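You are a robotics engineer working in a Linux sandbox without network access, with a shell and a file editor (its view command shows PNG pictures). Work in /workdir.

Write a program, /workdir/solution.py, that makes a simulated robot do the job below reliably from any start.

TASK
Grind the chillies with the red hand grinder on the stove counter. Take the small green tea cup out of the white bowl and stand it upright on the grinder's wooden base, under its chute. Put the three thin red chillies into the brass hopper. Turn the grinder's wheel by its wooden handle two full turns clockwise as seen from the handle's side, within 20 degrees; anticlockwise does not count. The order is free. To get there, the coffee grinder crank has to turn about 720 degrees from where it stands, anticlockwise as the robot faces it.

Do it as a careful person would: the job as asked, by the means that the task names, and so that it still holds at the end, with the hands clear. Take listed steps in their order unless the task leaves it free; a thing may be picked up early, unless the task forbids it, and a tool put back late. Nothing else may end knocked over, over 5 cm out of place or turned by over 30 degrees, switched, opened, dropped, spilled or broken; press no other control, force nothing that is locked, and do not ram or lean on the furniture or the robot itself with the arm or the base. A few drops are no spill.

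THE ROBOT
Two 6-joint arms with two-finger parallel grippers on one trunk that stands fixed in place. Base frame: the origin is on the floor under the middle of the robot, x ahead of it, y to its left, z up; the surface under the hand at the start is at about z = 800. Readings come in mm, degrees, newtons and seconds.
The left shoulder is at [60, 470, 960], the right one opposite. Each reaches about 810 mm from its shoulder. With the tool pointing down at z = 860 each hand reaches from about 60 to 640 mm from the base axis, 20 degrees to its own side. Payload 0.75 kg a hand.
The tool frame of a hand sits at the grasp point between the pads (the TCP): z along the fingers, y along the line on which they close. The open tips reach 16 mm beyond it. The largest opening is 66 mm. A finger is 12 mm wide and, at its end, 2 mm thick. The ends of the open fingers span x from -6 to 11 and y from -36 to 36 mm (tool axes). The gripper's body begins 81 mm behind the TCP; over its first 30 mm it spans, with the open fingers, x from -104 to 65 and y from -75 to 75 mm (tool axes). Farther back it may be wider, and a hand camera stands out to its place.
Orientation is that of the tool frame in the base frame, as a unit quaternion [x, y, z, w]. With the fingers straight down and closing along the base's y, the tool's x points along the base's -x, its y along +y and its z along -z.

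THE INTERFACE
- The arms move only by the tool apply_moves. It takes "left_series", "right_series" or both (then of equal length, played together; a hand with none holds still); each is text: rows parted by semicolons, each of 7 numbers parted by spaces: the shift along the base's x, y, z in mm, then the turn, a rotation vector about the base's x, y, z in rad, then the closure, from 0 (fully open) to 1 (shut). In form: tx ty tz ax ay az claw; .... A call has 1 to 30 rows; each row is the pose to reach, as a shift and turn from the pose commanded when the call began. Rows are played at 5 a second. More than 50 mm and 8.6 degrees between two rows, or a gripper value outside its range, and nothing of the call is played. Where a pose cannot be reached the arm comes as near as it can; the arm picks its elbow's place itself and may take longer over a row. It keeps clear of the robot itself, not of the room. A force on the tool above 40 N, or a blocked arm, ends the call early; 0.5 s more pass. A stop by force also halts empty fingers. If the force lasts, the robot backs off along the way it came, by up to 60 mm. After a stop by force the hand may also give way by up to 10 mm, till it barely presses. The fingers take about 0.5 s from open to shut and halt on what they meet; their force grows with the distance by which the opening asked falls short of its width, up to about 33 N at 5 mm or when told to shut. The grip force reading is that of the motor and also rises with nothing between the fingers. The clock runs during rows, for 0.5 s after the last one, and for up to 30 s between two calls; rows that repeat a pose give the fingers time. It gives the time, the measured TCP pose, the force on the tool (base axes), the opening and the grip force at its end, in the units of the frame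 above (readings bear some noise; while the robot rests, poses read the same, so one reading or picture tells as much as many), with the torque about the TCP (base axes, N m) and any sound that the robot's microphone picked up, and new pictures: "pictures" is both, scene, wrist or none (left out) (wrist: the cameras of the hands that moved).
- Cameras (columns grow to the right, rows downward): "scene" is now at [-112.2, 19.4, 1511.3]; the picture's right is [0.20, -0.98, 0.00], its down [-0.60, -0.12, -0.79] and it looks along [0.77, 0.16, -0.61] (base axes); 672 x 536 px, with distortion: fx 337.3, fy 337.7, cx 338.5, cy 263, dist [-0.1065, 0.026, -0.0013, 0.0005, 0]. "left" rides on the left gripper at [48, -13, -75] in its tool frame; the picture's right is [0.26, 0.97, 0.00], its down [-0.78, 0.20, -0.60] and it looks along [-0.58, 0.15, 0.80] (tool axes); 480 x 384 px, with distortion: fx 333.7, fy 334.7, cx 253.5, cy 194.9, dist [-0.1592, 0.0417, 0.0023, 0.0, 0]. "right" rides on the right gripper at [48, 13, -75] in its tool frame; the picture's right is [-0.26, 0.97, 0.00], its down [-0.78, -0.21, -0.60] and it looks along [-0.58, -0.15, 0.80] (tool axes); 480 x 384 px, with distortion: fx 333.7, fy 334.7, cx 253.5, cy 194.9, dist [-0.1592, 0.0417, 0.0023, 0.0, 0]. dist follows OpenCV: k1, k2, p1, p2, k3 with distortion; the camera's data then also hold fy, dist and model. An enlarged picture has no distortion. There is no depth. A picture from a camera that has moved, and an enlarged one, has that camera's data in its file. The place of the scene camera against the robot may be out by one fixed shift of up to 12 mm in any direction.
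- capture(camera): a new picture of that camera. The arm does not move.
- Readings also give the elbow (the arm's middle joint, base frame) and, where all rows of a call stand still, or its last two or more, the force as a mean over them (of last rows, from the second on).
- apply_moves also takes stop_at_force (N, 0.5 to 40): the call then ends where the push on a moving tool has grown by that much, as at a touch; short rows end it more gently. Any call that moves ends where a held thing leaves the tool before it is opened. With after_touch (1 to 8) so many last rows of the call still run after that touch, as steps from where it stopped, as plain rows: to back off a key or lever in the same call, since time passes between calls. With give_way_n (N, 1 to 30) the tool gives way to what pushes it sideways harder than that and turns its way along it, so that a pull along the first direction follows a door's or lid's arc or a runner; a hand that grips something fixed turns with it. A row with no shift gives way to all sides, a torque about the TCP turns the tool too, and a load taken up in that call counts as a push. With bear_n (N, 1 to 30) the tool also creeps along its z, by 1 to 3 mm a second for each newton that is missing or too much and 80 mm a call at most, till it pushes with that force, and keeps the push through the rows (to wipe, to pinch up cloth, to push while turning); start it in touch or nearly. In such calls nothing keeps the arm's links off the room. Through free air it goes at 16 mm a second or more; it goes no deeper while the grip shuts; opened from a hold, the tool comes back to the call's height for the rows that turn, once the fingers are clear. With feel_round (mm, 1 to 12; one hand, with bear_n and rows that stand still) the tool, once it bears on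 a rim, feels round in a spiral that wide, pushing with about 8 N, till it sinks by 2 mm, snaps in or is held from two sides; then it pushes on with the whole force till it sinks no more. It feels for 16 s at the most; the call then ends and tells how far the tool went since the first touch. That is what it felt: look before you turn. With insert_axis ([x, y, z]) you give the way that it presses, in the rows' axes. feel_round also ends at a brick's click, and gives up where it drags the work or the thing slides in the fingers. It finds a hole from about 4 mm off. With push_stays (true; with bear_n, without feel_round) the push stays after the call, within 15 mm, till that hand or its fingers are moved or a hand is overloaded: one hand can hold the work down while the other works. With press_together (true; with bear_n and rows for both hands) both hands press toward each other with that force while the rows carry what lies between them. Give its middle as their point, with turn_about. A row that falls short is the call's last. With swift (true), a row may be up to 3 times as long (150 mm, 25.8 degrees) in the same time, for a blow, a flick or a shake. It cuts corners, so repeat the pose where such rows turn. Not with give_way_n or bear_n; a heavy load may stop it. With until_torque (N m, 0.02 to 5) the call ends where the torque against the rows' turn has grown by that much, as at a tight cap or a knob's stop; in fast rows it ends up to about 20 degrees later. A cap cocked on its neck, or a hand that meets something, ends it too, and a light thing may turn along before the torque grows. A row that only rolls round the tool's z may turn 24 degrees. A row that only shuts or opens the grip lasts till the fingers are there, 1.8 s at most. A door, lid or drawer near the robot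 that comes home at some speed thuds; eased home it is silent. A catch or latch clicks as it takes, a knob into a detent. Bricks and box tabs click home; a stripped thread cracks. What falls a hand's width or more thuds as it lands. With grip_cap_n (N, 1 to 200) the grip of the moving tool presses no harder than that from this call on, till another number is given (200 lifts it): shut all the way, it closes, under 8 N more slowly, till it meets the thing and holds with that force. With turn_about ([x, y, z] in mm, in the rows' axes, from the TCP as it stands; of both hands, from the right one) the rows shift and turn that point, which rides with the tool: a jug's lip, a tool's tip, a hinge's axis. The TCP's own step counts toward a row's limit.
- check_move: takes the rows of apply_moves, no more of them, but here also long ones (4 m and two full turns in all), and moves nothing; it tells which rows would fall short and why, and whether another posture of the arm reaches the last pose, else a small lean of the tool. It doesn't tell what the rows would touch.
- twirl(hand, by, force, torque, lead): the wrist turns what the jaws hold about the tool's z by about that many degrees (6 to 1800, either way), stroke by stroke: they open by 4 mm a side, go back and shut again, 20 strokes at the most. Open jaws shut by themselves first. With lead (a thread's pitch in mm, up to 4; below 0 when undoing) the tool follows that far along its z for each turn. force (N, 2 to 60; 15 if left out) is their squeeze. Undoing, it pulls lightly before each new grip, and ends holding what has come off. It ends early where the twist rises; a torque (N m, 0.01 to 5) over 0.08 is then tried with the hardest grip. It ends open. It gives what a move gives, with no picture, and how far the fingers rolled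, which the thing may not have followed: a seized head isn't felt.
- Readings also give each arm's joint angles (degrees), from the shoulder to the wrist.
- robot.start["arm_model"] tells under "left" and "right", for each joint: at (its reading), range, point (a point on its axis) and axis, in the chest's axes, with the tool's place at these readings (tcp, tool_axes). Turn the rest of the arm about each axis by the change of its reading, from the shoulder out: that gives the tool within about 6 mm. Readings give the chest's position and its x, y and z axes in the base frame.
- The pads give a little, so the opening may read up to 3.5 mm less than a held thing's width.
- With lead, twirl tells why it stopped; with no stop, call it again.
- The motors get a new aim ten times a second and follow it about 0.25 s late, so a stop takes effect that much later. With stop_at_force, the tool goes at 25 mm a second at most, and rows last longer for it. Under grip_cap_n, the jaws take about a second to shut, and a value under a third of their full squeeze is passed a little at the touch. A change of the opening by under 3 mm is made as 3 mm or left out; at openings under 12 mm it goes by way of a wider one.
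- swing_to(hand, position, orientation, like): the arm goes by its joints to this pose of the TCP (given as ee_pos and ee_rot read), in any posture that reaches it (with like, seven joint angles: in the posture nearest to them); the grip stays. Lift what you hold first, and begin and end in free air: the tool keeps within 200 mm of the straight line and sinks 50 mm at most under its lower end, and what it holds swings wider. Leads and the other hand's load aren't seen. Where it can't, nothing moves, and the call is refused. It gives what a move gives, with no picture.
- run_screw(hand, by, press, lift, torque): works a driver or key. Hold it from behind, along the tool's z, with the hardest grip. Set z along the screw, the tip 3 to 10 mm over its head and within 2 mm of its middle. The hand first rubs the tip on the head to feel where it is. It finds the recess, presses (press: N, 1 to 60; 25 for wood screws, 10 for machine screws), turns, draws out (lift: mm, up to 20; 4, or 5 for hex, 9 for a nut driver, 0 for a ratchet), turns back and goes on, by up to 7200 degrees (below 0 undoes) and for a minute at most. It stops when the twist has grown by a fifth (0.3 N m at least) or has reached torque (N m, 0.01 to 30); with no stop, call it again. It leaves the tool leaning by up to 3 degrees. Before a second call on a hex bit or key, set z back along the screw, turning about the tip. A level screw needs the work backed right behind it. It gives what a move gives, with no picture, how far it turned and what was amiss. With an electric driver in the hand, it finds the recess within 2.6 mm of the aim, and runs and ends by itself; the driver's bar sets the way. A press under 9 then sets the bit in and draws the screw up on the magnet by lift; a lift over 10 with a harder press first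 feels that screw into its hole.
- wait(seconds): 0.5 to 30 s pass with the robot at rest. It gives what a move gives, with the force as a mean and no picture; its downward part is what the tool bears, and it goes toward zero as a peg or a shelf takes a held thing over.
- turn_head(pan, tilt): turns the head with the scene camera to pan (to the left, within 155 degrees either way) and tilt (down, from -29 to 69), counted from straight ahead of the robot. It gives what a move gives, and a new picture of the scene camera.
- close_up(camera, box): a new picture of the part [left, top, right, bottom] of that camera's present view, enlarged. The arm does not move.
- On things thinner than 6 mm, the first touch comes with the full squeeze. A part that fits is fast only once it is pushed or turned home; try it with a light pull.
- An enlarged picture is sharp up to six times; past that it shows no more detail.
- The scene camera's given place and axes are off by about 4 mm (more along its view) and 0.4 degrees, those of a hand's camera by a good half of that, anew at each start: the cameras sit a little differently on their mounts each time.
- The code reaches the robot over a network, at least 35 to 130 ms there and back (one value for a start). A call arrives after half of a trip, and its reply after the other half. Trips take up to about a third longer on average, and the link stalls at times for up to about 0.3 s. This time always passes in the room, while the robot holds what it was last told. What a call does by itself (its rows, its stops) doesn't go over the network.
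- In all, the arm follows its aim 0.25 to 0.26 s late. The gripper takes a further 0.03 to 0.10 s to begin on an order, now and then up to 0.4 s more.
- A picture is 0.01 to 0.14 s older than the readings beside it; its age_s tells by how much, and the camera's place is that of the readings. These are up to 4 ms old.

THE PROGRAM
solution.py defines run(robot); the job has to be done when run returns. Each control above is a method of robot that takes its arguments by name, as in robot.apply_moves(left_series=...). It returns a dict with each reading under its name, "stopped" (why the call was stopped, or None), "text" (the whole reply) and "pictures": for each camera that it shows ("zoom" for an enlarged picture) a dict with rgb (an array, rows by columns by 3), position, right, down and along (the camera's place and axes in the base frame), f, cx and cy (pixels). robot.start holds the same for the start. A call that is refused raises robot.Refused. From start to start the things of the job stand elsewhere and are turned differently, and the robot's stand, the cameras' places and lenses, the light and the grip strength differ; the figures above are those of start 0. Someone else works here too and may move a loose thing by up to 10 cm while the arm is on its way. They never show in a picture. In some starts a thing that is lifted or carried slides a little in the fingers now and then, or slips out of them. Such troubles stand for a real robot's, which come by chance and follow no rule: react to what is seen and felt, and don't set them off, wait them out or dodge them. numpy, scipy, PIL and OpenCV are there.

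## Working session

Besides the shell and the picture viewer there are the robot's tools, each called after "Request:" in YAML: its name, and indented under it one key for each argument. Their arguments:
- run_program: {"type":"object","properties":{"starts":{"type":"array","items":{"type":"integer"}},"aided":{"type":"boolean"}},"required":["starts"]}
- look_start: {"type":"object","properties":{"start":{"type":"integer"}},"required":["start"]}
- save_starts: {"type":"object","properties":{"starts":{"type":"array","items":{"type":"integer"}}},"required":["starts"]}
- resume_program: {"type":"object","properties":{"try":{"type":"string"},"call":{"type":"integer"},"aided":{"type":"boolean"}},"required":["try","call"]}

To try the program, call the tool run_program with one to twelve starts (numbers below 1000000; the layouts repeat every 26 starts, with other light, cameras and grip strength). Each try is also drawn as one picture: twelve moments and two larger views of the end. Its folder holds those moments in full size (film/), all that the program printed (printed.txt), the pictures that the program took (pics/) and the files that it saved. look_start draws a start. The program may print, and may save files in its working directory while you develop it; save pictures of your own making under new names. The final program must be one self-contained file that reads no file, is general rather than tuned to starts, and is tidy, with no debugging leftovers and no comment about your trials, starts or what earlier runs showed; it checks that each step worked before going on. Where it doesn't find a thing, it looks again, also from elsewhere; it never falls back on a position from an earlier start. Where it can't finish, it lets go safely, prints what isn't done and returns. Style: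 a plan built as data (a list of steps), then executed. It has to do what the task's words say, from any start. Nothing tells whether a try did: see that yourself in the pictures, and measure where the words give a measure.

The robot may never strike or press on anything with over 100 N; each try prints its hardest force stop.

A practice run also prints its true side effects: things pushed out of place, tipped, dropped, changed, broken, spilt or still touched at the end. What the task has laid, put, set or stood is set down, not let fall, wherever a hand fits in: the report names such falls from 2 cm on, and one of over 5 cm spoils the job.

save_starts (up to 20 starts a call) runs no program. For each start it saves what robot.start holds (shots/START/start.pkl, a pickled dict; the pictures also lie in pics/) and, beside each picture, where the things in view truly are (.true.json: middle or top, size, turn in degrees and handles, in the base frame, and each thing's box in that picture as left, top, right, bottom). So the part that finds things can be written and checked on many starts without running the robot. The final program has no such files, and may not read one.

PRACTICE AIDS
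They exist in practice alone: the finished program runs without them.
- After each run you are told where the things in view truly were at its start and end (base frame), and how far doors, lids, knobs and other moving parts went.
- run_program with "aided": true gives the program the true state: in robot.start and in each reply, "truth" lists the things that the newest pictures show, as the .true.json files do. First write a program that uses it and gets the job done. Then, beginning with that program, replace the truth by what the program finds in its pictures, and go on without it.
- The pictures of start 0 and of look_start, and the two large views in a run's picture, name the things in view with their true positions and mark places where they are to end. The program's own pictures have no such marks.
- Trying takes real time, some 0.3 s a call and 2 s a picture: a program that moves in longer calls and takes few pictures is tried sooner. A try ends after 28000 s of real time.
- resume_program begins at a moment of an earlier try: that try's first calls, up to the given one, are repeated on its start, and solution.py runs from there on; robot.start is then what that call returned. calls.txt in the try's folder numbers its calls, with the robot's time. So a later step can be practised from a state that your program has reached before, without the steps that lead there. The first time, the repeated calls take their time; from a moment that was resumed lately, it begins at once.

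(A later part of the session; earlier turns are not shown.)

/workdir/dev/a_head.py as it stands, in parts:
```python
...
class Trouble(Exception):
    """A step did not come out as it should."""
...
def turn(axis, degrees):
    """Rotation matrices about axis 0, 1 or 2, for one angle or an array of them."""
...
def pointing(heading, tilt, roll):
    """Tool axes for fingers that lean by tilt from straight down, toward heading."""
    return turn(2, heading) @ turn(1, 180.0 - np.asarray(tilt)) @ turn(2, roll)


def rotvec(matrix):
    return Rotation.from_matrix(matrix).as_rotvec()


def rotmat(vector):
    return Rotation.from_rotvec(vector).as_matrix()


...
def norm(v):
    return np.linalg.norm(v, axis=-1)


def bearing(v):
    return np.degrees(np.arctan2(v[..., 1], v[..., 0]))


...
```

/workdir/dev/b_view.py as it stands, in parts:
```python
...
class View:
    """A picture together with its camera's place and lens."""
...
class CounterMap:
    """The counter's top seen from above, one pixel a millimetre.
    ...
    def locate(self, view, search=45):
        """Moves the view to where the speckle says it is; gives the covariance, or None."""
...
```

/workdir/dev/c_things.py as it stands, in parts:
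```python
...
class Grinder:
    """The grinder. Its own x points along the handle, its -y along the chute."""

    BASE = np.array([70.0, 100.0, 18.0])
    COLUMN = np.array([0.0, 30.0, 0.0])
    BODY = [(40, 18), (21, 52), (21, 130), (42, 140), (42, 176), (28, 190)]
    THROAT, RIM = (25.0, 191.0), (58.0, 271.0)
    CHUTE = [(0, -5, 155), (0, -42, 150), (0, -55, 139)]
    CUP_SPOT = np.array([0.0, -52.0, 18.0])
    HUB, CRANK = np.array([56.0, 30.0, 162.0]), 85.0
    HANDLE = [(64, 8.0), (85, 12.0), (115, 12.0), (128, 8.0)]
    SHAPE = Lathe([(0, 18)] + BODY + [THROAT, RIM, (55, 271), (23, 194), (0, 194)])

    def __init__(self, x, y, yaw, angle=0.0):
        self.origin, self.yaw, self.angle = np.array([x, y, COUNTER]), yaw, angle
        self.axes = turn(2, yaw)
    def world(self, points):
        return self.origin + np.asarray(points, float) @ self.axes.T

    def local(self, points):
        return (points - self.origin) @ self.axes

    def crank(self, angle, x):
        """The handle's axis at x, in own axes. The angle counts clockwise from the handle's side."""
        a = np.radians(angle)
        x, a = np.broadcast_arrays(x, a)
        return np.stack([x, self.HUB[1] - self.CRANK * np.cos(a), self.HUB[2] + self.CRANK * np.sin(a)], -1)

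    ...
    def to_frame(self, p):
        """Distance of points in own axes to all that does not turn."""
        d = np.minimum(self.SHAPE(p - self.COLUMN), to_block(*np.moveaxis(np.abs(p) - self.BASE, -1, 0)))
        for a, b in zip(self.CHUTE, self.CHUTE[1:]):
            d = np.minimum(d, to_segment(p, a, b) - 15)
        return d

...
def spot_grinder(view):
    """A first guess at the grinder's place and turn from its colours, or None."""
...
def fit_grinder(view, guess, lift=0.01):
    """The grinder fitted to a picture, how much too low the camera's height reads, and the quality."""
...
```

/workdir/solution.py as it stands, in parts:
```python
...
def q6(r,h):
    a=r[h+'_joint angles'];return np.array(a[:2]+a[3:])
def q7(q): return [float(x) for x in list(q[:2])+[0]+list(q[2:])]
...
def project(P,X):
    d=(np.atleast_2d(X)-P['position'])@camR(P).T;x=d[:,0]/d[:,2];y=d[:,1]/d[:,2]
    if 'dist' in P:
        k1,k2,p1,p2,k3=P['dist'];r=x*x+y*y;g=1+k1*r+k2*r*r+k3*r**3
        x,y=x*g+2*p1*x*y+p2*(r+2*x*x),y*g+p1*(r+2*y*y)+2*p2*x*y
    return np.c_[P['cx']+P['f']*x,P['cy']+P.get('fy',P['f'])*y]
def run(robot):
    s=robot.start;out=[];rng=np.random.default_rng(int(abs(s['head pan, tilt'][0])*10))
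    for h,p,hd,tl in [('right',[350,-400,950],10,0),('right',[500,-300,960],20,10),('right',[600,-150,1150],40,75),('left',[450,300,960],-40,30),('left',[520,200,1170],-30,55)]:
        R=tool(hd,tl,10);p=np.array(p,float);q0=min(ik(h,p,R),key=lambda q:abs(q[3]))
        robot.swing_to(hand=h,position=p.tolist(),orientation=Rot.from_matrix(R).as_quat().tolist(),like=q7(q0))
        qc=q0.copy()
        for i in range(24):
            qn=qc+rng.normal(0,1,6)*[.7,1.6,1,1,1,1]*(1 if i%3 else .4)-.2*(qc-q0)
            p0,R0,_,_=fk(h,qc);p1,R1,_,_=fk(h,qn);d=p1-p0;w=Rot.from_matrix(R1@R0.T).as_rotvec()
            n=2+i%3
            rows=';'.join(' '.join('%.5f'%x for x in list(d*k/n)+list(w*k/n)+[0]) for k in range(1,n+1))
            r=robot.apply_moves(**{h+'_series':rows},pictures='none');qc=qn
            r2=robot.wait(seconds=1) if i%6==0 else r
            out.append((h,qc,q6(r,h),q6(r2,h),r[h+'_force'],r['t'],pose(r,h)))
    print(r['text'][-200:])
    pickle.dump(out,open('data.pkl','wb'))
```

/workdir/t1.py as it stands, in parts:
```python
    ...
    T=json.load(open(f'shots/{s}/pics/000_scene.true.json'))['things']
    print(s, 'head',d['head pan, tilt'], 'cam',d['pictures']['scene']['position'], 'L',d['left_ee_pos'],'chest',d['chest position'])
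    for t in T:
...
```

View /workdir/m0.png

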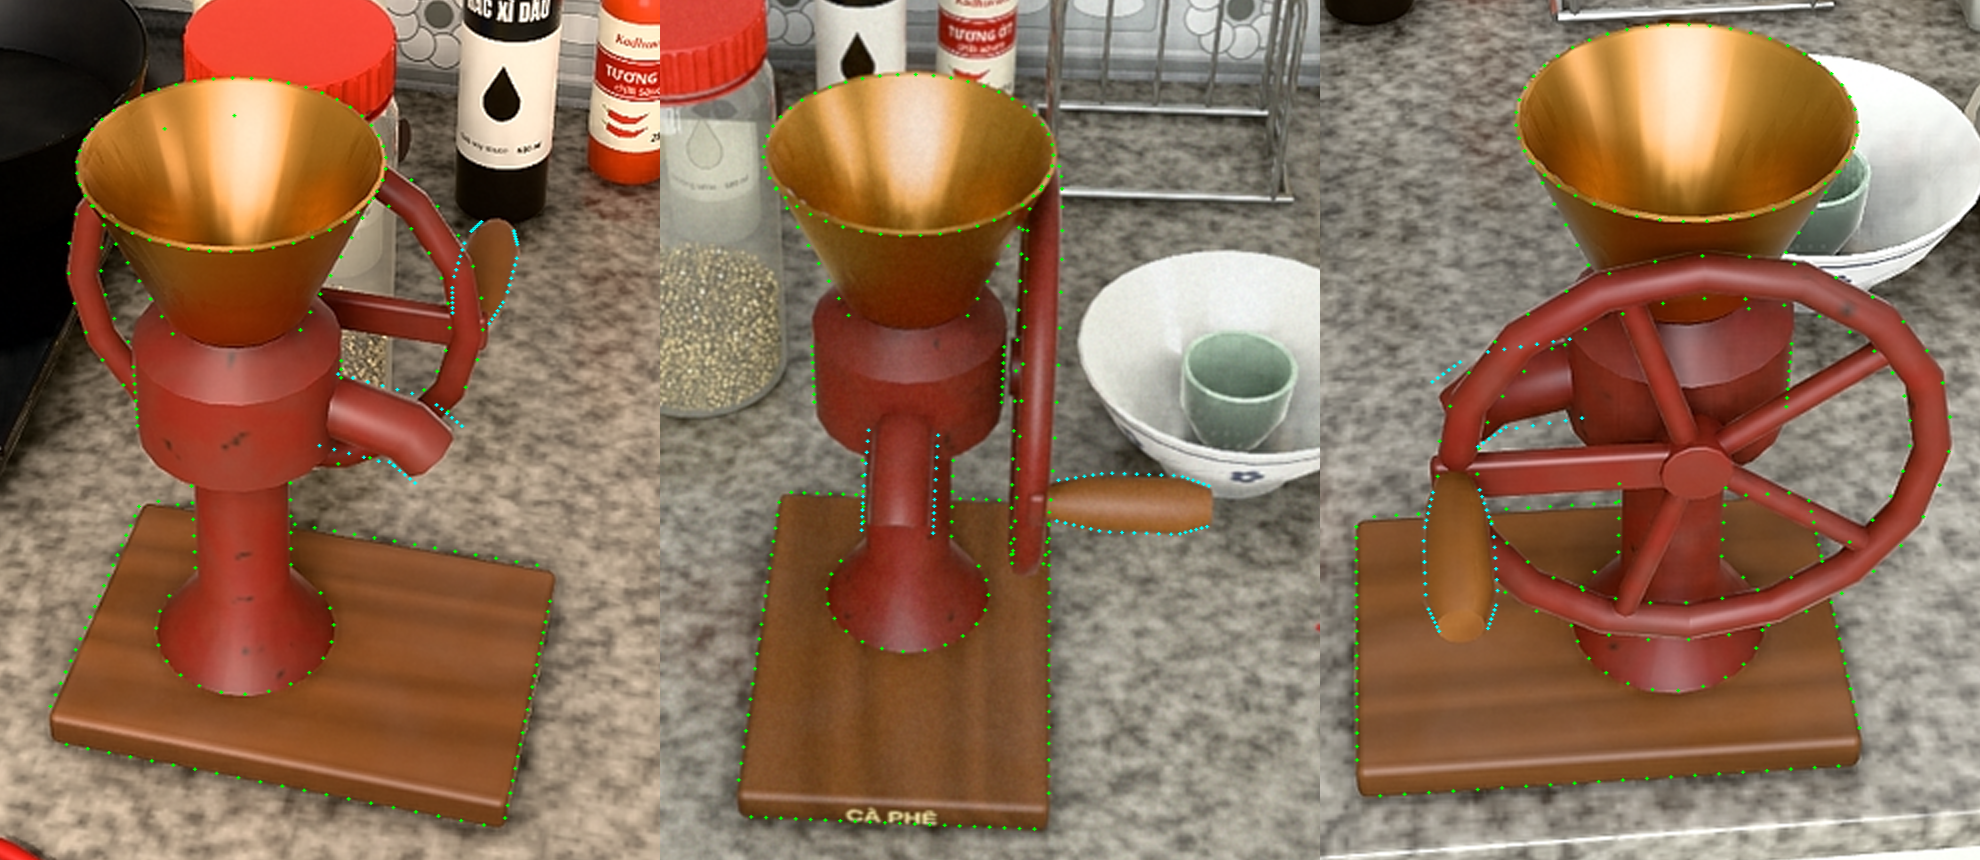

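```bash
cd /workdir; sed -i 's/CHUTE = \[(0, -5, 155), (0, -42, 150), (0, -55, 139)\]/CHUTE = [(0, -5, 154), (0, -39, 149), (0, -53, 138)]/; s/to_segment(p, a, b) - 15)/to_segment(p, a, b) - 13.5)/; s/HANDLE = .*/HANDLE = [(64, 7.5), (85, 11.5), (115, 11.5), (127, 7.5)]/' dev/c_things.py
cat > dev/e_arm.py <<'E'

# ---------------------------------------------------------------- the arms

OPENING = 66.0
LOW = np.array([-175.0, -104, 2, -175, -105, -175])
HIGH = np.array([175.0, 70, 178, 175, 126, 175])
UPPER_ARM, FOREARM, HAND = np.array([60.0, 0, 300]), 300.0, 200.0
STRETCH = 598.0


class Kinematics:
    """One arm's geometry, with the errors that its camera has shown so far."""

    SPREAD = np.r_[[9.0] * 3, 1.0, 1.0, 1.2, 2.5, 1.5, 2.5, [1.5] * 3, [0.25] * 3]

    def __init__(self, hand, start):
        model = start["arm_model"][hand]
        self.hand = hand
        self.sign = np.sign(model["axis"][0][2])
        self.shoulder = np.add(start["chest position"], model["point"][1])
        self.errors = np.zeros(15)
        self.sightings = []
        self.nudge = np.zeros(3)

    def chain(self, q):
        """TCP, tool axes, elbow, wrist and forearm axes of the ideal arm."""
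        q = np.asarray(q, float)
        upper = turn(2, self.sign * q[..., 0]) @ turn(1, q[..., 1])
        elbow = self.shoulder + upper @ UPPER_ARM
        fore = upper @ turn(1, q[..., 2]) @ turn(2, self.sign * q[..., 3])
        wrist = elbow + FOREARM * fore[..., 2]
        tool = fore @ turn(1, q[..., 4]) @ turn(2, self.sign * q[..., 5])
        return wrist + HAND * tool[..., 2], tool, elbow, wrist, fore

    def links(self, q):
        """The same for the real arm, when its motors read q."""
        tcp, tool, elbow, wrist, fore = self.chain(q + self.errors[3:9])
        shift = self.errors[:3] + self.nudge
        return tcp + shift, tool, elbow + shift, wrist + shift, fore

    def pose(self, q):
        return self.links(q)[:2]

    def solve(self, tcp, tool, flip):
        """Motor angles for true poses, with the wrist bent one way or the other, and their room to spare."""
        w = tcp - self.errors[:3] - self.nudge - HAND * tool[..., 2] - self.shoulder
        span, upper = norm(w), norm(UPPER_ARM)
        lean = np.degrees(np.arctan2(UPPER_ARM[0], UPPER_ARM[2]))

        def corner(a, b, opposite):
            return np.degrees(np.arccos(np.clip((a * a + b * b - opposite ** 2) / (2 * a * b), -1, 1)))

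        shoulder = np.degrees(np.arctan2(norm(w[..., :2]), w[..., 2])) - corner(span, upper, FOREARM) - lean
        elbow = 180 - corner(upper, FOREARM, span) + lean
        m = np.swapaxes(turn(2, bearing(w)) @ turn(1, shoulder + elbow), -1, -2) @ tool
        q = np.stack([self.sign * bearing(w), shoulder, elbow,
                      self.sign * np.degrees(np.arctan2(flip * m[..., 1, 2], flip * m[..., 0, 2])),
                      flip * np.degrees(np.arccos(np.clip(m[..., 2, 2], -1, 1))),
                      self.sign * np.degrees(np.arctan2(flip * m[..., 2, 1], -flip * m[..., 2, 0]))], -1)
        q = q - self.errors[3:9]
        return q, np.minimum(np.minimum(q - LOW, HIGH - q).min(-1), STRETCH - span)

    def nearest(self, tcp, tool, like):
        """The motor angles for one true pose that differ least from like."""
        options = [self.solve(tcp, tool, flip)[0] for flip in (1, -1)]
        return min(options, key=lambda q: np.abs(q - like).sum())

    def camera(self, q, mount, errors):
        """Where the hand's camera is with these errors, from its drawn place on the tool."""
        tcp, tool = self.chain(q + errors[3:9])[:2]
        return (tcp + errors[:3] + tool @ (mount[0] + errors[9:12]),
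                mount[1] @ (tool @ rotmat(np.radians(errors[12:]))).T)

    def learn(self, q, mount, view, covariance):
        """Takes in one sighting of the camera's true place, and fits the errors to all of them."""
        slack = np.diag([0.9 ** 2] * 3 + [0.15 ** 2] * 3)
        weight = np.linalg.cholesky(np.linalg.inv(covariance + slack)).T
        self.sightings.append((q, mount, view.position, view.axes, weight))

        def gap(sighting, errors):
            position, axes = self.camera(*sighting[:2], errors)
            return np.r_[sighting[2] - position, np.degrees(rotvec(sighting[3].T @ axes))]

        def misfit(errors):
            return np.concatenate([s[4] @ gap(s, errors) for s in self.sightings[-40:]] + [errors / self.SPREAD])

        self.errors = least_squares(misfit, self.errors, loss="soft_l1", f_scale=2.0, max_nfev=8).x
        rest = slack @ np.linalg.solve(covariance + slack, gap(self.sightings[-1], self.errors))
        tcp = self.chain(q + self.errors[3:9])[0] + self.errors[:3]
        self.nudge = np.clip(rest[:3] + np.cross(np.radians(rest[3:]), tcp - view.position), -3, 3)

    def lag(self, q):
        """How far each joint ends from its command, after moving up and after moving down."""
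        tcp, _, _, wrist, _ = self.chain(q)
        lever = (norm((tcp - self.shoulder)[:2]) + norm((wrist - self.shoulder)[:2])) / 2
        return (np.array([-0.18, 0.002 * lever - 0.65, -0.17, -0.2, -0.15, -0.25]),
                np.array([0.18, 0.004 * lever + 0.55, 0.68, 0.2, 0.28, 0.25]))


class Arm(Kinematics):
    """Moves one arm so that it truly gets where it is sent."""

    def __init__(self, robot, hand):
        super().__init__(hand, robot.start)
        self.robot = robot
        self.take(robot.start)
        self.command, self.claw, self.cap = None, 0.0, None

    def take(self, reply):
        """Reads the arm's state from a reply; the TCP's reading is finer than the joints'."""
        self.reply = reply
        self.read_pose = (np.array(reply[self.hand + "_ee_pos"], float),
                          Rotation.from_quat(reply[self.hand + "_ee_rot"]).as_matrix())
        joints = np.delete(np.array(reply[self.hand + "_joint angles"], float), 2)

        def misfit(q):
            tcp, tool = self.chain(q)[:2]
            return np.r_[tcp - self.read_pose[0], 200 * rotvec(tool @ self.read_pose[1].T), 0.3 * (q - joints)]

        self.q = least_squares(misfit, joints, max_nfev=6).x
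        self.width = reply[self.hand + "_width"]
        self.force = np.array(reply[self.hand + "_force"], float)

    @property
    def tcp(self):
        return self.pose(self.q)[0]

    @property
    def tool(self):
        return self.pose(self.q)[1]

    def swing(self, q):
        """Goes to q joint by joint; this also tells anew what pose is commanded."""
        tcp, tool = self.chain(q)[:2]
        try:
            self.take(self.robot.swing_to(hand=self.hand, position=tcp.tolist(), like=np.insert(q, 2, 0).tolist(),
                                          orientation=Rotation.from_matrix(tool).as_quat().tolist()))
        except self.robot.Refused as refusal:
            raise Trouble(f"the {self.hand} arm cannot swing there: {refusal}")
        self.command = None if self.reply["stopped"] else q

    def hold_still(self):
        if self.command is None:
            self.swing(self.q + 0 - np.mean(self.lag(self.q), axis=0))
        if self.command is None:
            raise Trouble(f"the {self.hand} arm is blocked")

    def play(self, commands, claws=None, **options):
        """Plays joint commands as rows, in as many calls as it takes."""
        self.hold_still()
        claws = [self.claw] * len(commands) if claws is None else claws
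        for first in range(0, len(commands), 30):
            part = np.array(commands[first:first + 30])
            (p0, r0), (p, r) = self.chain(self.command)[:2], self.chain(part)[:2]
            rows = np.c_[p - p0, rotvec(r @ r0.T), claws[first:first + 30]]
            series = ";".join(" ".join(f"{v:.5f}" for v in row) for row in rows)
            self.take(self.robot.apply_moves(**{self.hand + "_series": series}, pictures="none", **options))
            self.command, self.claw = part[-1], rows[-1, 6]
            if self.reply["stopped"]:
                self.command = None
                raise Trouble(f"the {self.hand} arm was stopped: {self.reply['stopped']}")

    def steps(self, path, stride):
        """Cuts a path of joint angles into steps in which no part of the hand goes farther than stride."""
        fine = [path[0]]
        for a, b in zip(path, path[1:]):
            fine += list(np.linspace(a, b, 2 + int(2 * np.abs(b - a).max()))[1:])
        fine = np.array(fine)
        tcp, tool, _, wrist, _ = self.chain(fine)
        spin = norm(rotvec(tool[1:] @ tool[:-1].transpose(0, 2, 1)))
        length = np.max([norm(np.diff(tcp, axis=0)), norm(np.diff(wrist, axis=0)), 200 * spin,
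                         3 * np.abs(np.diff(fine, axis=0)).max(1)], axis=0)
        gone = np.r_[0, np.cumsum(length + 1e-6)]
        at = np.linspace(0, gone[-1], 2 + int(gone[-1] / stride))[1:]
        return np.stack([np.interp(at, gone, joint) for joint in fine.T], -1)

    def leads(self, goals, dead=0.03):
        """The commands that bring the sticky joints along these goals."""
        self.hold_still()
        commands, at, lead = [], self.q, self.command - self.q
        for goal in goals:
            up, down = self.lag(goal)
            lead = np.where(goal - at > dead, -up, np.where(goal - at < -dead, -down, lead))
            at = np.where(np.abs(goal - at) > dead, goal, at)
            commands.append(np.clip(at + lead, LOW + 0.3, HIGH - 0.3))
        return commands

    def follow(self, path, stride=20.0, **options):
        """Goes along a path of joint angles. A nearly straight wrist is passed joint by joint."""
        goals = self.steps([self.q, *path], stride)
        straight = np.abs(goals[:, 4]) < 7
        for part in np.split(np.arange(len(goals)), np.flatnonzero(np.diff(straight)) + 1):
            if straight[part[0]] and np.ptp(np.vstack([self.q, goals[part]])[:, 3]) + 20 * (stride > 15) > 15:
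                for i in [*part[2:-1:3], part[-1]]:
                    self.swing(self.leads(goals[i:i + 1])[0])
            else:
                self.play(self.leads(goals[part]), **options)

    def line(self, tcp, tool=None):
        """Joint angles along the straight way to a true pose."""
        p0, r0 = self.pose(self.q)
        spin = np.zeros(3) if tool is None else rotvec(tool @ r0.T)
        path = [self.q]
        for t in np.linspace(0, 1, 2 + int(max(norm(tcp - p0), 200 * norm(spin)) / 8))[1:]:
            path.append(self.nearest(p0 + t * (tcp - p0), rotmat(t * spin) @ r0, path[-1]))
        return path[1:]

    def settle(self, tcp, tool, within=1.0, tries=5):
        """Corrects what the joints' friction has left over."""
        goal = self.nearest(tcp, tool, self.q)
        for _ in range(tries):
            if norm(self.tcp - tcp) < within:
                break
            self.hold_still()
            error, lag = goal - self.q, self.q - self.command
            up, down = self.lag(goal)
            lag = np.where(error > 0, np.minimum(lag, up), np.maximum(lag, down))
            command = np.where(np.abs(error) > 0.05, goal - lag, self.command)
            self.play([(self.command + command) / 2, command])

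    def go(self, tcp, tool=None, stride=10.0, within=None):
        tool = self.tool if tool is None else tool
        self.follow(self.line(tcp, tool), stride)
        if within:
            self.settle(tcp, tool, within)

    def grip(self, width, cap=200.0, rows=3):
        """Brings the fingers to that opening, pressing no harder than cap; gives the opening reached."""
        self.hold_still()
        claws = np.linspace(self.claw, 1 - width / OPENING, rows + 1)[1:].tolist()
        claws += claws[-1:] * 2
        self.play([self.command] * len(claws), claws, grip_cap_n=cap)
        return self.width

    def look(self, counter):
        """A picture of the hand's camera, placed as well as is known; the arm learns from it."""
        view = View(self.robot.capture(camera=self.hand)["pictures"][self.hand])
        tcp, tool = self.read_pose
        mount = ((view.position - tcp) @ tool, view.axes @ tool)
        view.position, view.axes = self.camera(self.q, mount, self.errors)
        covariance = counter.locate(view, 45 if len(self.sightings) < 3 else 20)
        if covariance is not None:
            self.learn(self.q, mount, view, covariance)
        view.position, view.axes = self.camera(self.q, mount, self.errors)
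        view.position = view.position + self.nudge
        view.located = covariance is not None
        return view

E
cat > dev/explore4.py <<'E'
import pickle
def zoom(robot,wide,point,half):
    u,v=wide.project(point);k=half*wide.focal[0]/norm(point-wide.position)
    return View(robot.close_up(camera='scene',box=[int(max(0,u-1.25*k)),int(max(0,v-k)),int(min(672,u+1.25*k)),int(min(536,v+k))])['pictures']['zoom'])
def run(robot):
    np.set_printoptions(precision=1,suppress=True,linewidth=200)
    wide=View(robot.start['pictures']['scene']);g=spot_grinder(wide)
    g,dz,sh=fit_grinder(zoom(robot,wide,g.origin+130*UP,210),g,10)
    def Z(p,h):
        v=zoom(robot,wide,p,h);v.position=v.position+UP*dz;return v
    M=CounterMap(g.origin)
    for x in (400,620):
        for y in (-380,-100): M.add(Z(np.array([x,y,800.]),150))
    a=Arm(robot,'right');log=[]
    for p,hd,tl,ro in [([400,-350,950],0,0,0),([400,-280,920],30,15,70),([420,-280,930],70,30,-30)]:
        R=pointing(hd,tl,ro);a.follow([a.nearest(np.array(p,float),R,a.q)]);a.look(M);print(a.errors,a.nudge)
    R=pointing(90,80,0)
    H=lambda ang,x=100:g.world(g.crank(ang,x))
    a.follow([a.nearest(H(0,170),R,a.q)]);v=a.look(M);log.append(v.rgb);print(v.located,a.nudge)
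    a.go(H(0),R,within=1);print(a.tcp-H(0));v=a.look(M);log.append(v.rgb)
    print('w',a.grip(0),a.force);log.append(a.look(M).rgb)
    for ro in (20,40,0):
        a.go(H(0),pointing(90,80,ro));print('roll',a.reply['right_wrist_torque'],a.force,a.width,a.q-a.command);log.append(a.look(M).rgb)
    for k in range(8):
        path=[a.nearest(H(t),R,a.q) for t in np.arange(k*45+5,k*45+46,5)]
        a.follow(path,8)
        l=g.local(a.tcp)-g.HUB
        print(k*45+45,'ang %.1f r %.1f x %.1f'%(np.degrees(np.arctan2(l[2],-l[1])),norm(l[1:]),l[0]+56),a.force,a.width,a.reply['right_wrist_torque'],a.reply['text'].count('sound'))
        log.append(View(robot.capture(camera='right')['pictures']['right']).rgb)
    a.grip(66);a.go(H(0,170),R)
    cv2.imwrite('log.png',np.vstack([np.hstack([cv2.resize(i,(400,320)) for i in (log+log)[k:k+5]]) for k in (0,5,10)])[:,:,::-1])
E
cat dev/[a-z]_*.py dev/explore4.py > solution.py
```

```text
(no output)
```

Request:
run_program:
  starts: [4]
  aided: true

```text
start 4: the program crashed; ended at 46 s after 34 calls; force stops 1, the hardest at 40 N; side effects: grinder crank is still touched; picture: runs/007_start4/film.png
truly, at the start (base frame, mm): tea cup middle [685.0, -136.0, 837.0], turned -90.0 degrees; coffee grinder chute top [468.0, 30.0, 818.0], turned -90.0 degrees; chilli middle [581.0, -315.0, 805.0], turned 109.0 degrees; coffee grinder middle [520.0, 30.0, 936.0], turned -90.0 degrees; chilli middle [557.0, 251.0, 805.0], turned 51.0 degrees; chilli middle [539.0, -199.0, 805.0], turned 66.0 degrees; coffee grinder crank middle [537.0, -29.0, 962.0], turned to 0.1 degrees (shut 0.0, open 360.0)
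truly, at the end (base frame, mm): tea cup middle [685.0, -136.0, 837.0], turned -90.0 degrees; coffee grinder chute top [471.0, 28.0, 818.0], turned -89.0 degrees; chilli middle [581.0, -315.0, 805.0], turned 109.0 degrees; coffee grinder middle [523.0, 29.0, 936.0], turned -89.0 degrees; chilli middle [557.0, 251.0, 805.0], turned 51.0 degrees; chilli middle [539.0, -199.0, 805.0], turned 66.0 degrees; coffee grinder crank middle [562.0, -30.0, 972.0], turned to -127.7 degrees (shut 0.0, open 360.0); serving bowl middle [685.0, -136.0, 836.0], turned -90.0 degrees; stock powder jar lid middle [740.0, 158.0, 1015.0], turned -90.0 degrees; stock powder jar middle [740.0, 158.0, 912.0], turned -90.0 degrees; pan lid middle [715.0, -336.0, 856.0], turned -90.0 degrees; brown plate middle [715.0, -336.0, 817.0], turned -90.0 degrees; cooking wine bottle middle [880.0, 165.0, 923.0], turned -90.0 degrees; dark soy sauce bottle middle [950.0, 80.0, 950.0], turned -90.0 degrees; lid rack middle [970.0, -110.0, 894.0], turned -90.0 degrees; chilli sauce bottle middle [1005.0, 10.0, 893.0], turned -80.0 degrees
truly, parts that move: coffee grinder crank turns from 0 (shut) to 360 (open) degrees: 0.1 at the start, -127.7 to 0.5 on the way, -127.7 at the end
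[-1.6  6.3  4.5  0.6 -0.1 -0.   0.2  0.7 -0.1  0.1  0.2 -0.2  0.   0.  -0. ] [-0.   0.1  0.1]
[-1.7  7.1  5.6  0.6  0.   0.1  0.2  0.6 -0.1 -0.1 -0.  -0.3  0.  -0.  -0. ] [-0.2 -0.1  0. ]
[-2.6  6.2  5.6  0.6  0.1  0.1  0.2  0.4 -0.1  0.2  0.6 -0.6  0.  -0.  -0. ] [-0.1 -0.2 -0. ]
False [-0.1 -0.2 -0. ]
[-1.4  0.  -1. ]
w 21.4 [-12.5  -7.2   3.3]
roll [0.27, -0.18, 0.35] [ 0.  -1.8 -7.8] 19.8 [ 0.5  2.6  0.1 -1.8  0.8 -1. ]
roll [0.16, -0.28, 0.5] [-26.8 -16.8   3.6] 19.4 [ 0.6  0.5  0.9 -2.1  1.  -1. ]
roll [-0.27, 0.17, -0.18] [-3.5 -0.9 -2.2] 17.8 [ 0.5  2.8  0.7 -1.3 -0.1  1.3]
45 ang 34.1 r 77.9 x 98.8 [-20.4  -6.8  -6.1] 16.3 [0.15, 0.28, -0.35] 0
90 ang 86.8 r 70.1 x 99.2 [-28.5 -12.1  -5.8] 16.6 [0.21, 0.13, -0.51] 0
Traceback (most recent call last):
  File "solution.py", line 732, in run
    a.follow(path,8)
    ~~~~~~~~^^^^^^^^
  File "solution.py", line 655, in follow
    self.play(self.leads(goals[part]), **options)
    ~~~~~~~~~^^^^^^^^^^^^^^^^^^^^^^^^^^^^^^^^^^^^
  File "solution.py", line 619, in play
    raise Trouble(f"the {self.hand} arm was stopped: {self.reply['stopped']}")
<run_path>.Trouble: the right arm was stopped: stopped in row 13 (right hand): the force on the tool passed its limit at 40 N (the readings are from after the stop); the commanded pose is now the measured one
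```

View /workdir/runs/007_start4/film.png

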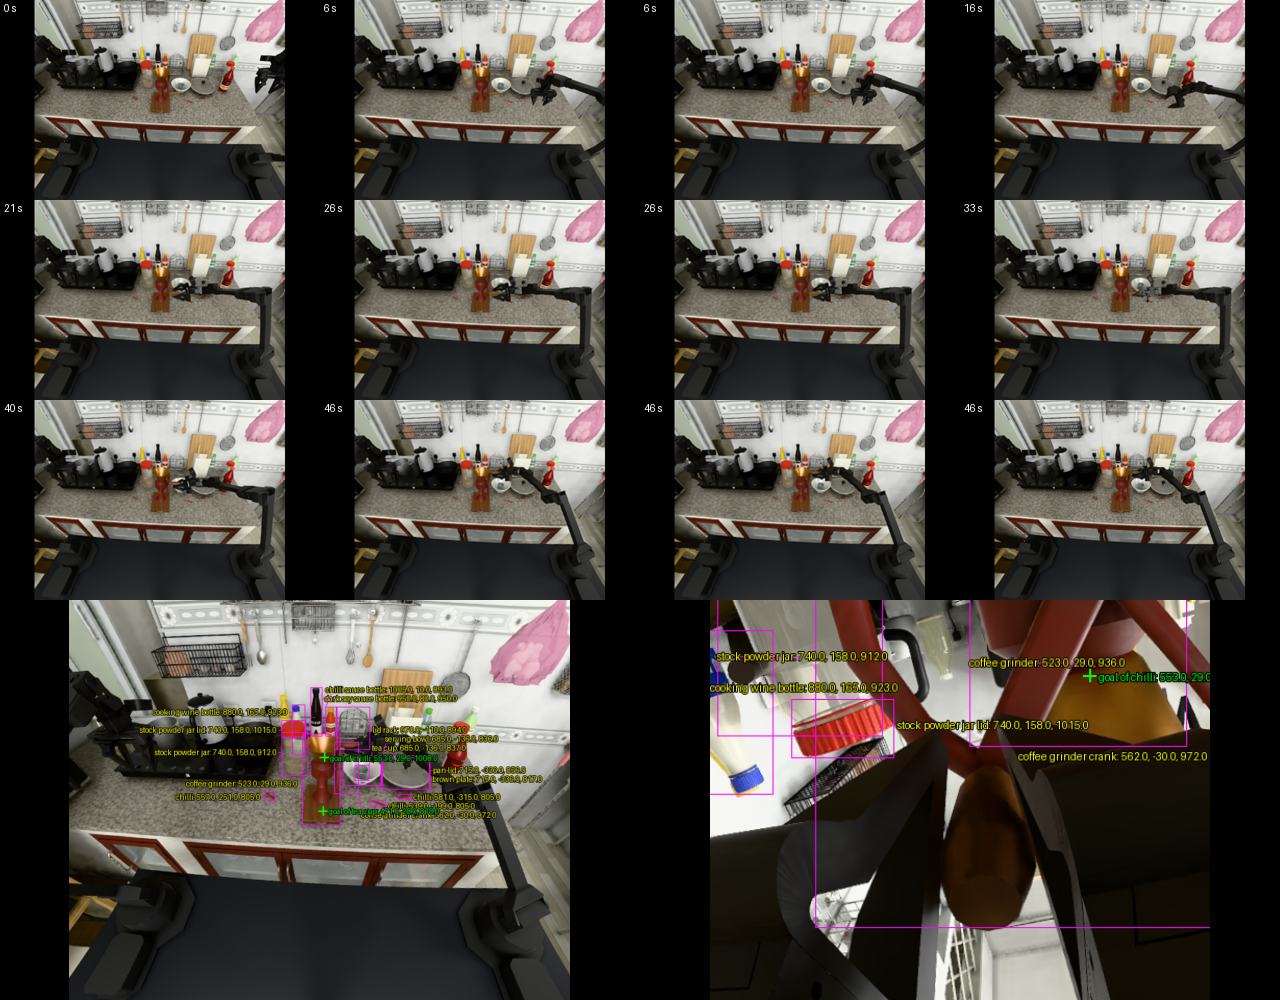

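```bash
cd /workdir; ls runs/007_start4/pics | grep png | tr '\n' ' '; python3 - <<'E'
import cv2,glob,numpy as np
fs=sorted(glob.glob('/workdir/runs/007_start4/pics/*_right.png'))[-8:]
im=[cv2.resize(cv2.imread(f),(400,320)) for f in fs]
cv2.imwrite('/workdir/m0.png',np.vstack([np.hstack(im[:4]),np.hstack(im[4:])]))
E
```

```text
000_left.png 000_right.png 000_scene.png 001_zoom.png 002_zoom.png 003_zoom.png 004_zoom.png 005_zoom.png 009_right.png 011_right.png 014_right.png 016_right.png 024_right.png 027_right.png 029_right.png 032_right.png 034_right.png 037_right.png 039_right.png 
```

View /workdir/m0.png

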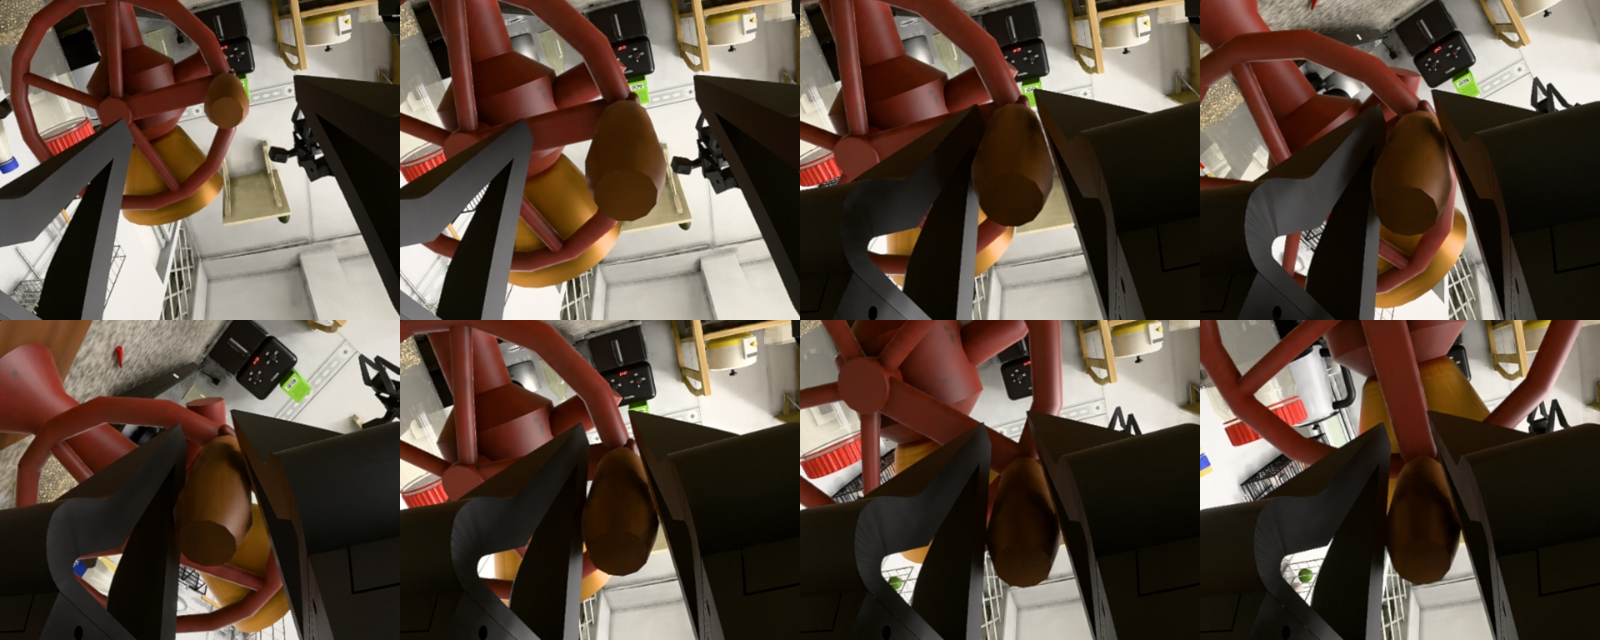

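```bash
cd /workdir; python3 - <<'E'
s=open('dev/explore4.py').read()
i=s.index("    R=pointing(90,80,0)")
s=s[:i]+'''    H=lambda ang,x=104:g.world(g.crank(ang,x))
    RR=lambda ang,r0:g.axes@turn(0,-ang)@g.axes.T@pointing(90,90,r0)
    def rep(tag,t):
        l=g.local(a.tcp)-g.HUB
        f=a.force@g.axes;tan=np.array([0,np.sin(np.radians(t)),np.cos(np.radians(t))])
        print(tag,t,'ang %.1f r %.1f x %.1f ft %.1f'%(np.degrees(np.arctan2(l[2],-l[1])),norm(l[1:]),l[0]+56,f@tan),f,a.width,a.q-a.command)
    for width,cap,t0,r0 in ((66,200,0,-60),(0,200,0,-60),(28,200,120,-120+30)):
        if width==66:
            x=150
        else: x=104
        a.follow([a.nearest(H(t0,170),RR(t0,r0),a.q)]);a.look(M)
        a.go(H(t0,x),RR(t0,r0),within=1);a.grip(width,cap);rep('grip',t0)
        for k in range(4):
            path=[a.q]
            for t in t0+np.arange(k*30+5,k*30+31,5): path.append(a.nearest(H(t,x),RR(t,r0),path[-1]))
            a.follow(path[1:],8);rep(width,t)
        a.grip(66);a.go(H(t,170))
        log.append(Z(g.origin+130*UP,210).rgb)
    cv2.imwrite('log.png',np.hstack(log)[:,:,::-1])
'''
open('dev/explore5.py','w').write(s)
E
cat dev/[a-z]_*.py dev/explore5.py > solution.py
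```

```text
(no output)
```

Request:
run_program:
  starts: [4]
  aided: true

```text
start 4: the program ran to its end; ended at 131 s after 53 calls; force stops 0; side effects: stove bowl tipped; bar teacup tipped; stove bowl was pushed out of place; stove bowl is still touched; bar teacup is still touched; picture: runs/008_start4/film.png
truly, at the start (base frame, mm): tea cup middle [685.0, -136.0, 837.0], turned -90.0 degrees; coffee grinder chute top [468.0, 30.0, 818.0], turned -90.0 degrees; chilli middle [581.0, -315.0, 805.0], turned 109.0 degrees; coffee grinder middle [520.0, 30.0, 936.0], turned -90.0 degrees; chilli middle [557.0, 251.0, 805.0], turned 51.0 degrees; chilli middle [539.0, -199.0, 805.0], turned 66.0 degrees; coffee grinder crank middle [537.0, -29.0, 962.0], turned to 0.1 degrees (shut 0.0, open 360.0)
truly, at the end (base frame, mm): tea cup middle [632.0, -184.0, 834.0], turned -89.0 degrees; coffee grinder chute top [468.0, 29.0, 818.0], turned -90.0 degrees; chilli middle [581.0, -315.0, 805.0], turned 109.0 degrees; coffee grinder middle [520.0, 30.0, 936.0], turned -90.0 degrees; chilli middle [557.0, 251.0, 805.0], turned 51.0 degrees; chilli middle [539.0, -199.0, 805.0], turned 66.0 degrees; coffee grinder crank middle [552.0, -30.0, 949.0], turned to -264.3 degrees (shut 0.0, open 360.0); serving bowl middle [661.0, -186.0, 852.0], turned -108.0 degrees; pan lid middle [724.0, -351.0, 856.0], turned -86.0 degrees; brown plate middle [720.0, -342.0, 817.0], turned -86.0 degrees; stock powder jar middle [740.0, 158.0, 912.0], turned -90.0 degrees; stock powder jar lid middle [740.0, 158.0, 1015.0], turned -90.0 degrees; lid rack middle [970.0, -110.0, 894.0], turned -90.0 degrees; cooking wine bottle middle [880.0,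 165.0, 923.0], turned -90.0 degrees; dark soy sauce bottle middle [950.0, 80.0, 950.0], turned -90.0 degrees; utensil holder middle [935.0, -342.0, 905.0], turned -90.0 degrees
truly, parts that move: coffee grinder crank turns from 0 (shut) to 360 (open) degrees: 0.1 at the start, -264.3 to 0.8 on the way, -264.3 at the end
[-1.6  6.3  4.4  0.6 -0.1 -0.   0.2  0.7 -0.1  0.1  0.2 -0.2  0.   0.  -0. ] [-0.   0.1  0.1]
[-1.7  7.2  5.7  0.6  0.   0.1  0.2  0.6 -0.1 -0.2  0.  -0.3  0.  -0.1 -0. ] [-0.2 -0.1  0. ]
[-2.5  6.3  5.6  0.6  0.1  0.1  0.2  0.4 -0.2  0.2  0.6 -0.6  0.  -0.  -0. ] [-0.1 -0.2 -0.1]
grip 0 ang -0.5 r 85.2 x 149.8 ft 4.1 [  6.3 -12.1   4.1] 65.9 [-0.2  0.4  0.4 -0.8 -0.2 -0.1]
66 30 ang 28.5 r 84.4 x 149.6 ft -8.7 [ 0.3 -1.3 -9.3] 65.9 [ 0.2  2.5  0.7 -0.3  0.2 -0.3]
66 60 ang 59.3 r 84.7 x 150.3 ft -13.6 [  4.6 -16.5   1.5] 65.9 [ 0.2  0.2  0.9 -0.3  0.1 -0.3]
66 90 ang 89.0 r 84.1 x 150.6 ft -19.8 [  4.6 -19.8   2.3] 65.9 [ 0.1  0.3  1.  -0.2  0.1 -0.2]
66 120 ang 120.1 r 83.7 x 150.8 ft -23.1 [  6.6 -25.9   1.3] 65.9 [ 0.1  0.6  0.6 -0.4  0.1 -0.2]
grip 0 ang -0.7 r 83.6 x 104.1 ft 3.7 [  6.6 -12.2   3.7] 19.2 [-0.3  0.5  0.4 -0.5  0.1  0.1]
0 30 ang 25.4 r 84.8 x 104.3 ft -8.6 [  0.    2.2 -11.2] 18.7 [ 0.2  2.9  1.1 -0.5 -0.3 -0.7]
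0 60 ang 57.7 r 83.0 x 103.8 ft -18.4 [  9.4 -21.8   0.8] 18.7 [ 0.2  0.4  0.9 -0.7 -0.   0.4]
0 90 ang 87.7 r 78.7 x 103.7 ft -24.8 [  9.3 -24.8  -2.2] 18.6 [ 0.3  0.5  1.4 -0.5  0.2 -0.3]
0 120 ang 121.3 r 73.5 x 103.0 ft -29.5 [ 13.2 -36.   -3.4] 18.4 [ 0.3  1.   1.2 -0.7 -0.5 -0. ]
grip 120 ang 121.2 r 85.5 x 105.1 ft -22.0 [  8.7 -25.    0.8] 28.2 [ 0.   0.6  0.7 -0.3 -0.1 -0.1]
28 150 ang 149.4 r 84.4 x 103.1 ft -13.5 [  5.5 -20.    4. ] 28.2 [ 0.2  1.5 -1.2 -0.4 -0.1  1.1]
28 180 ang 130.4 r 113.5 x 109.1 ft 1.4 [-2.6  9.8 -1.4] 28.2 [ 0.  -0.8  5.7  0.1 -0.  -2.6]
28 210 ang 149.8 r 87.0 x 105.6 ft -6.7 [0.4 4.3 5.2] 27.8 [-0.3  0.3  0.2 -0.4  0.4 -0.2]
28 240 ang -140.2 r 65.6 x 107.6 ft -23.1 [-5.3 24.4  3.8] 28.0 [-0.7  0.7 -1.2 -0.3  0.3 -3.4]
```

```bash
cd /workdir; cat > dev/explore6.py <<'E'
import pickle
def run(robot):
    wide=View(robot.start['pictures']['scene']);g=spot_grinder(wide)
    d=g.origin-wide.position
    r=robot.turn_head(pan=float(bearing(d)),tilt=float(np.degrees(np.arctan2(-d[2]-60,norm(d[:2])))))
    wide=View(r['pictures']['scene'])
    if g.origin[1]>600:
        a=Arm(robot,'left');a.follow([np.array([-5,30,50,0,100,0.])])
    def box(u,v,w):
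        h=0.8*w;u=np.clip(u,w,671-w);v=np.clip(v,h,535-h)
        return robot.close_up(camera='scene',box=[int(u-w),int(v-h),int(u+w),int(v+h)])['pictures']['zoom']
    u,v=wide.project(g.origin+130*UP);out=[box(u,v,240*wide.focal[0]/norm(d))]
    u,v=wide.project(g.origin);w=250*wide.focal[0]/norm(d)
    for j in (-0.75,0.65):
        for i in (-1.85,0,1.85): out.append(box(u+i*w,v+j*w,w))
    pickle.dump((robot.start,r,out),open('data.pkl','wb'))
E
cat dev/[a-z]_*.py dev/explore6.py > solution.py
```

```text
(no output)
```

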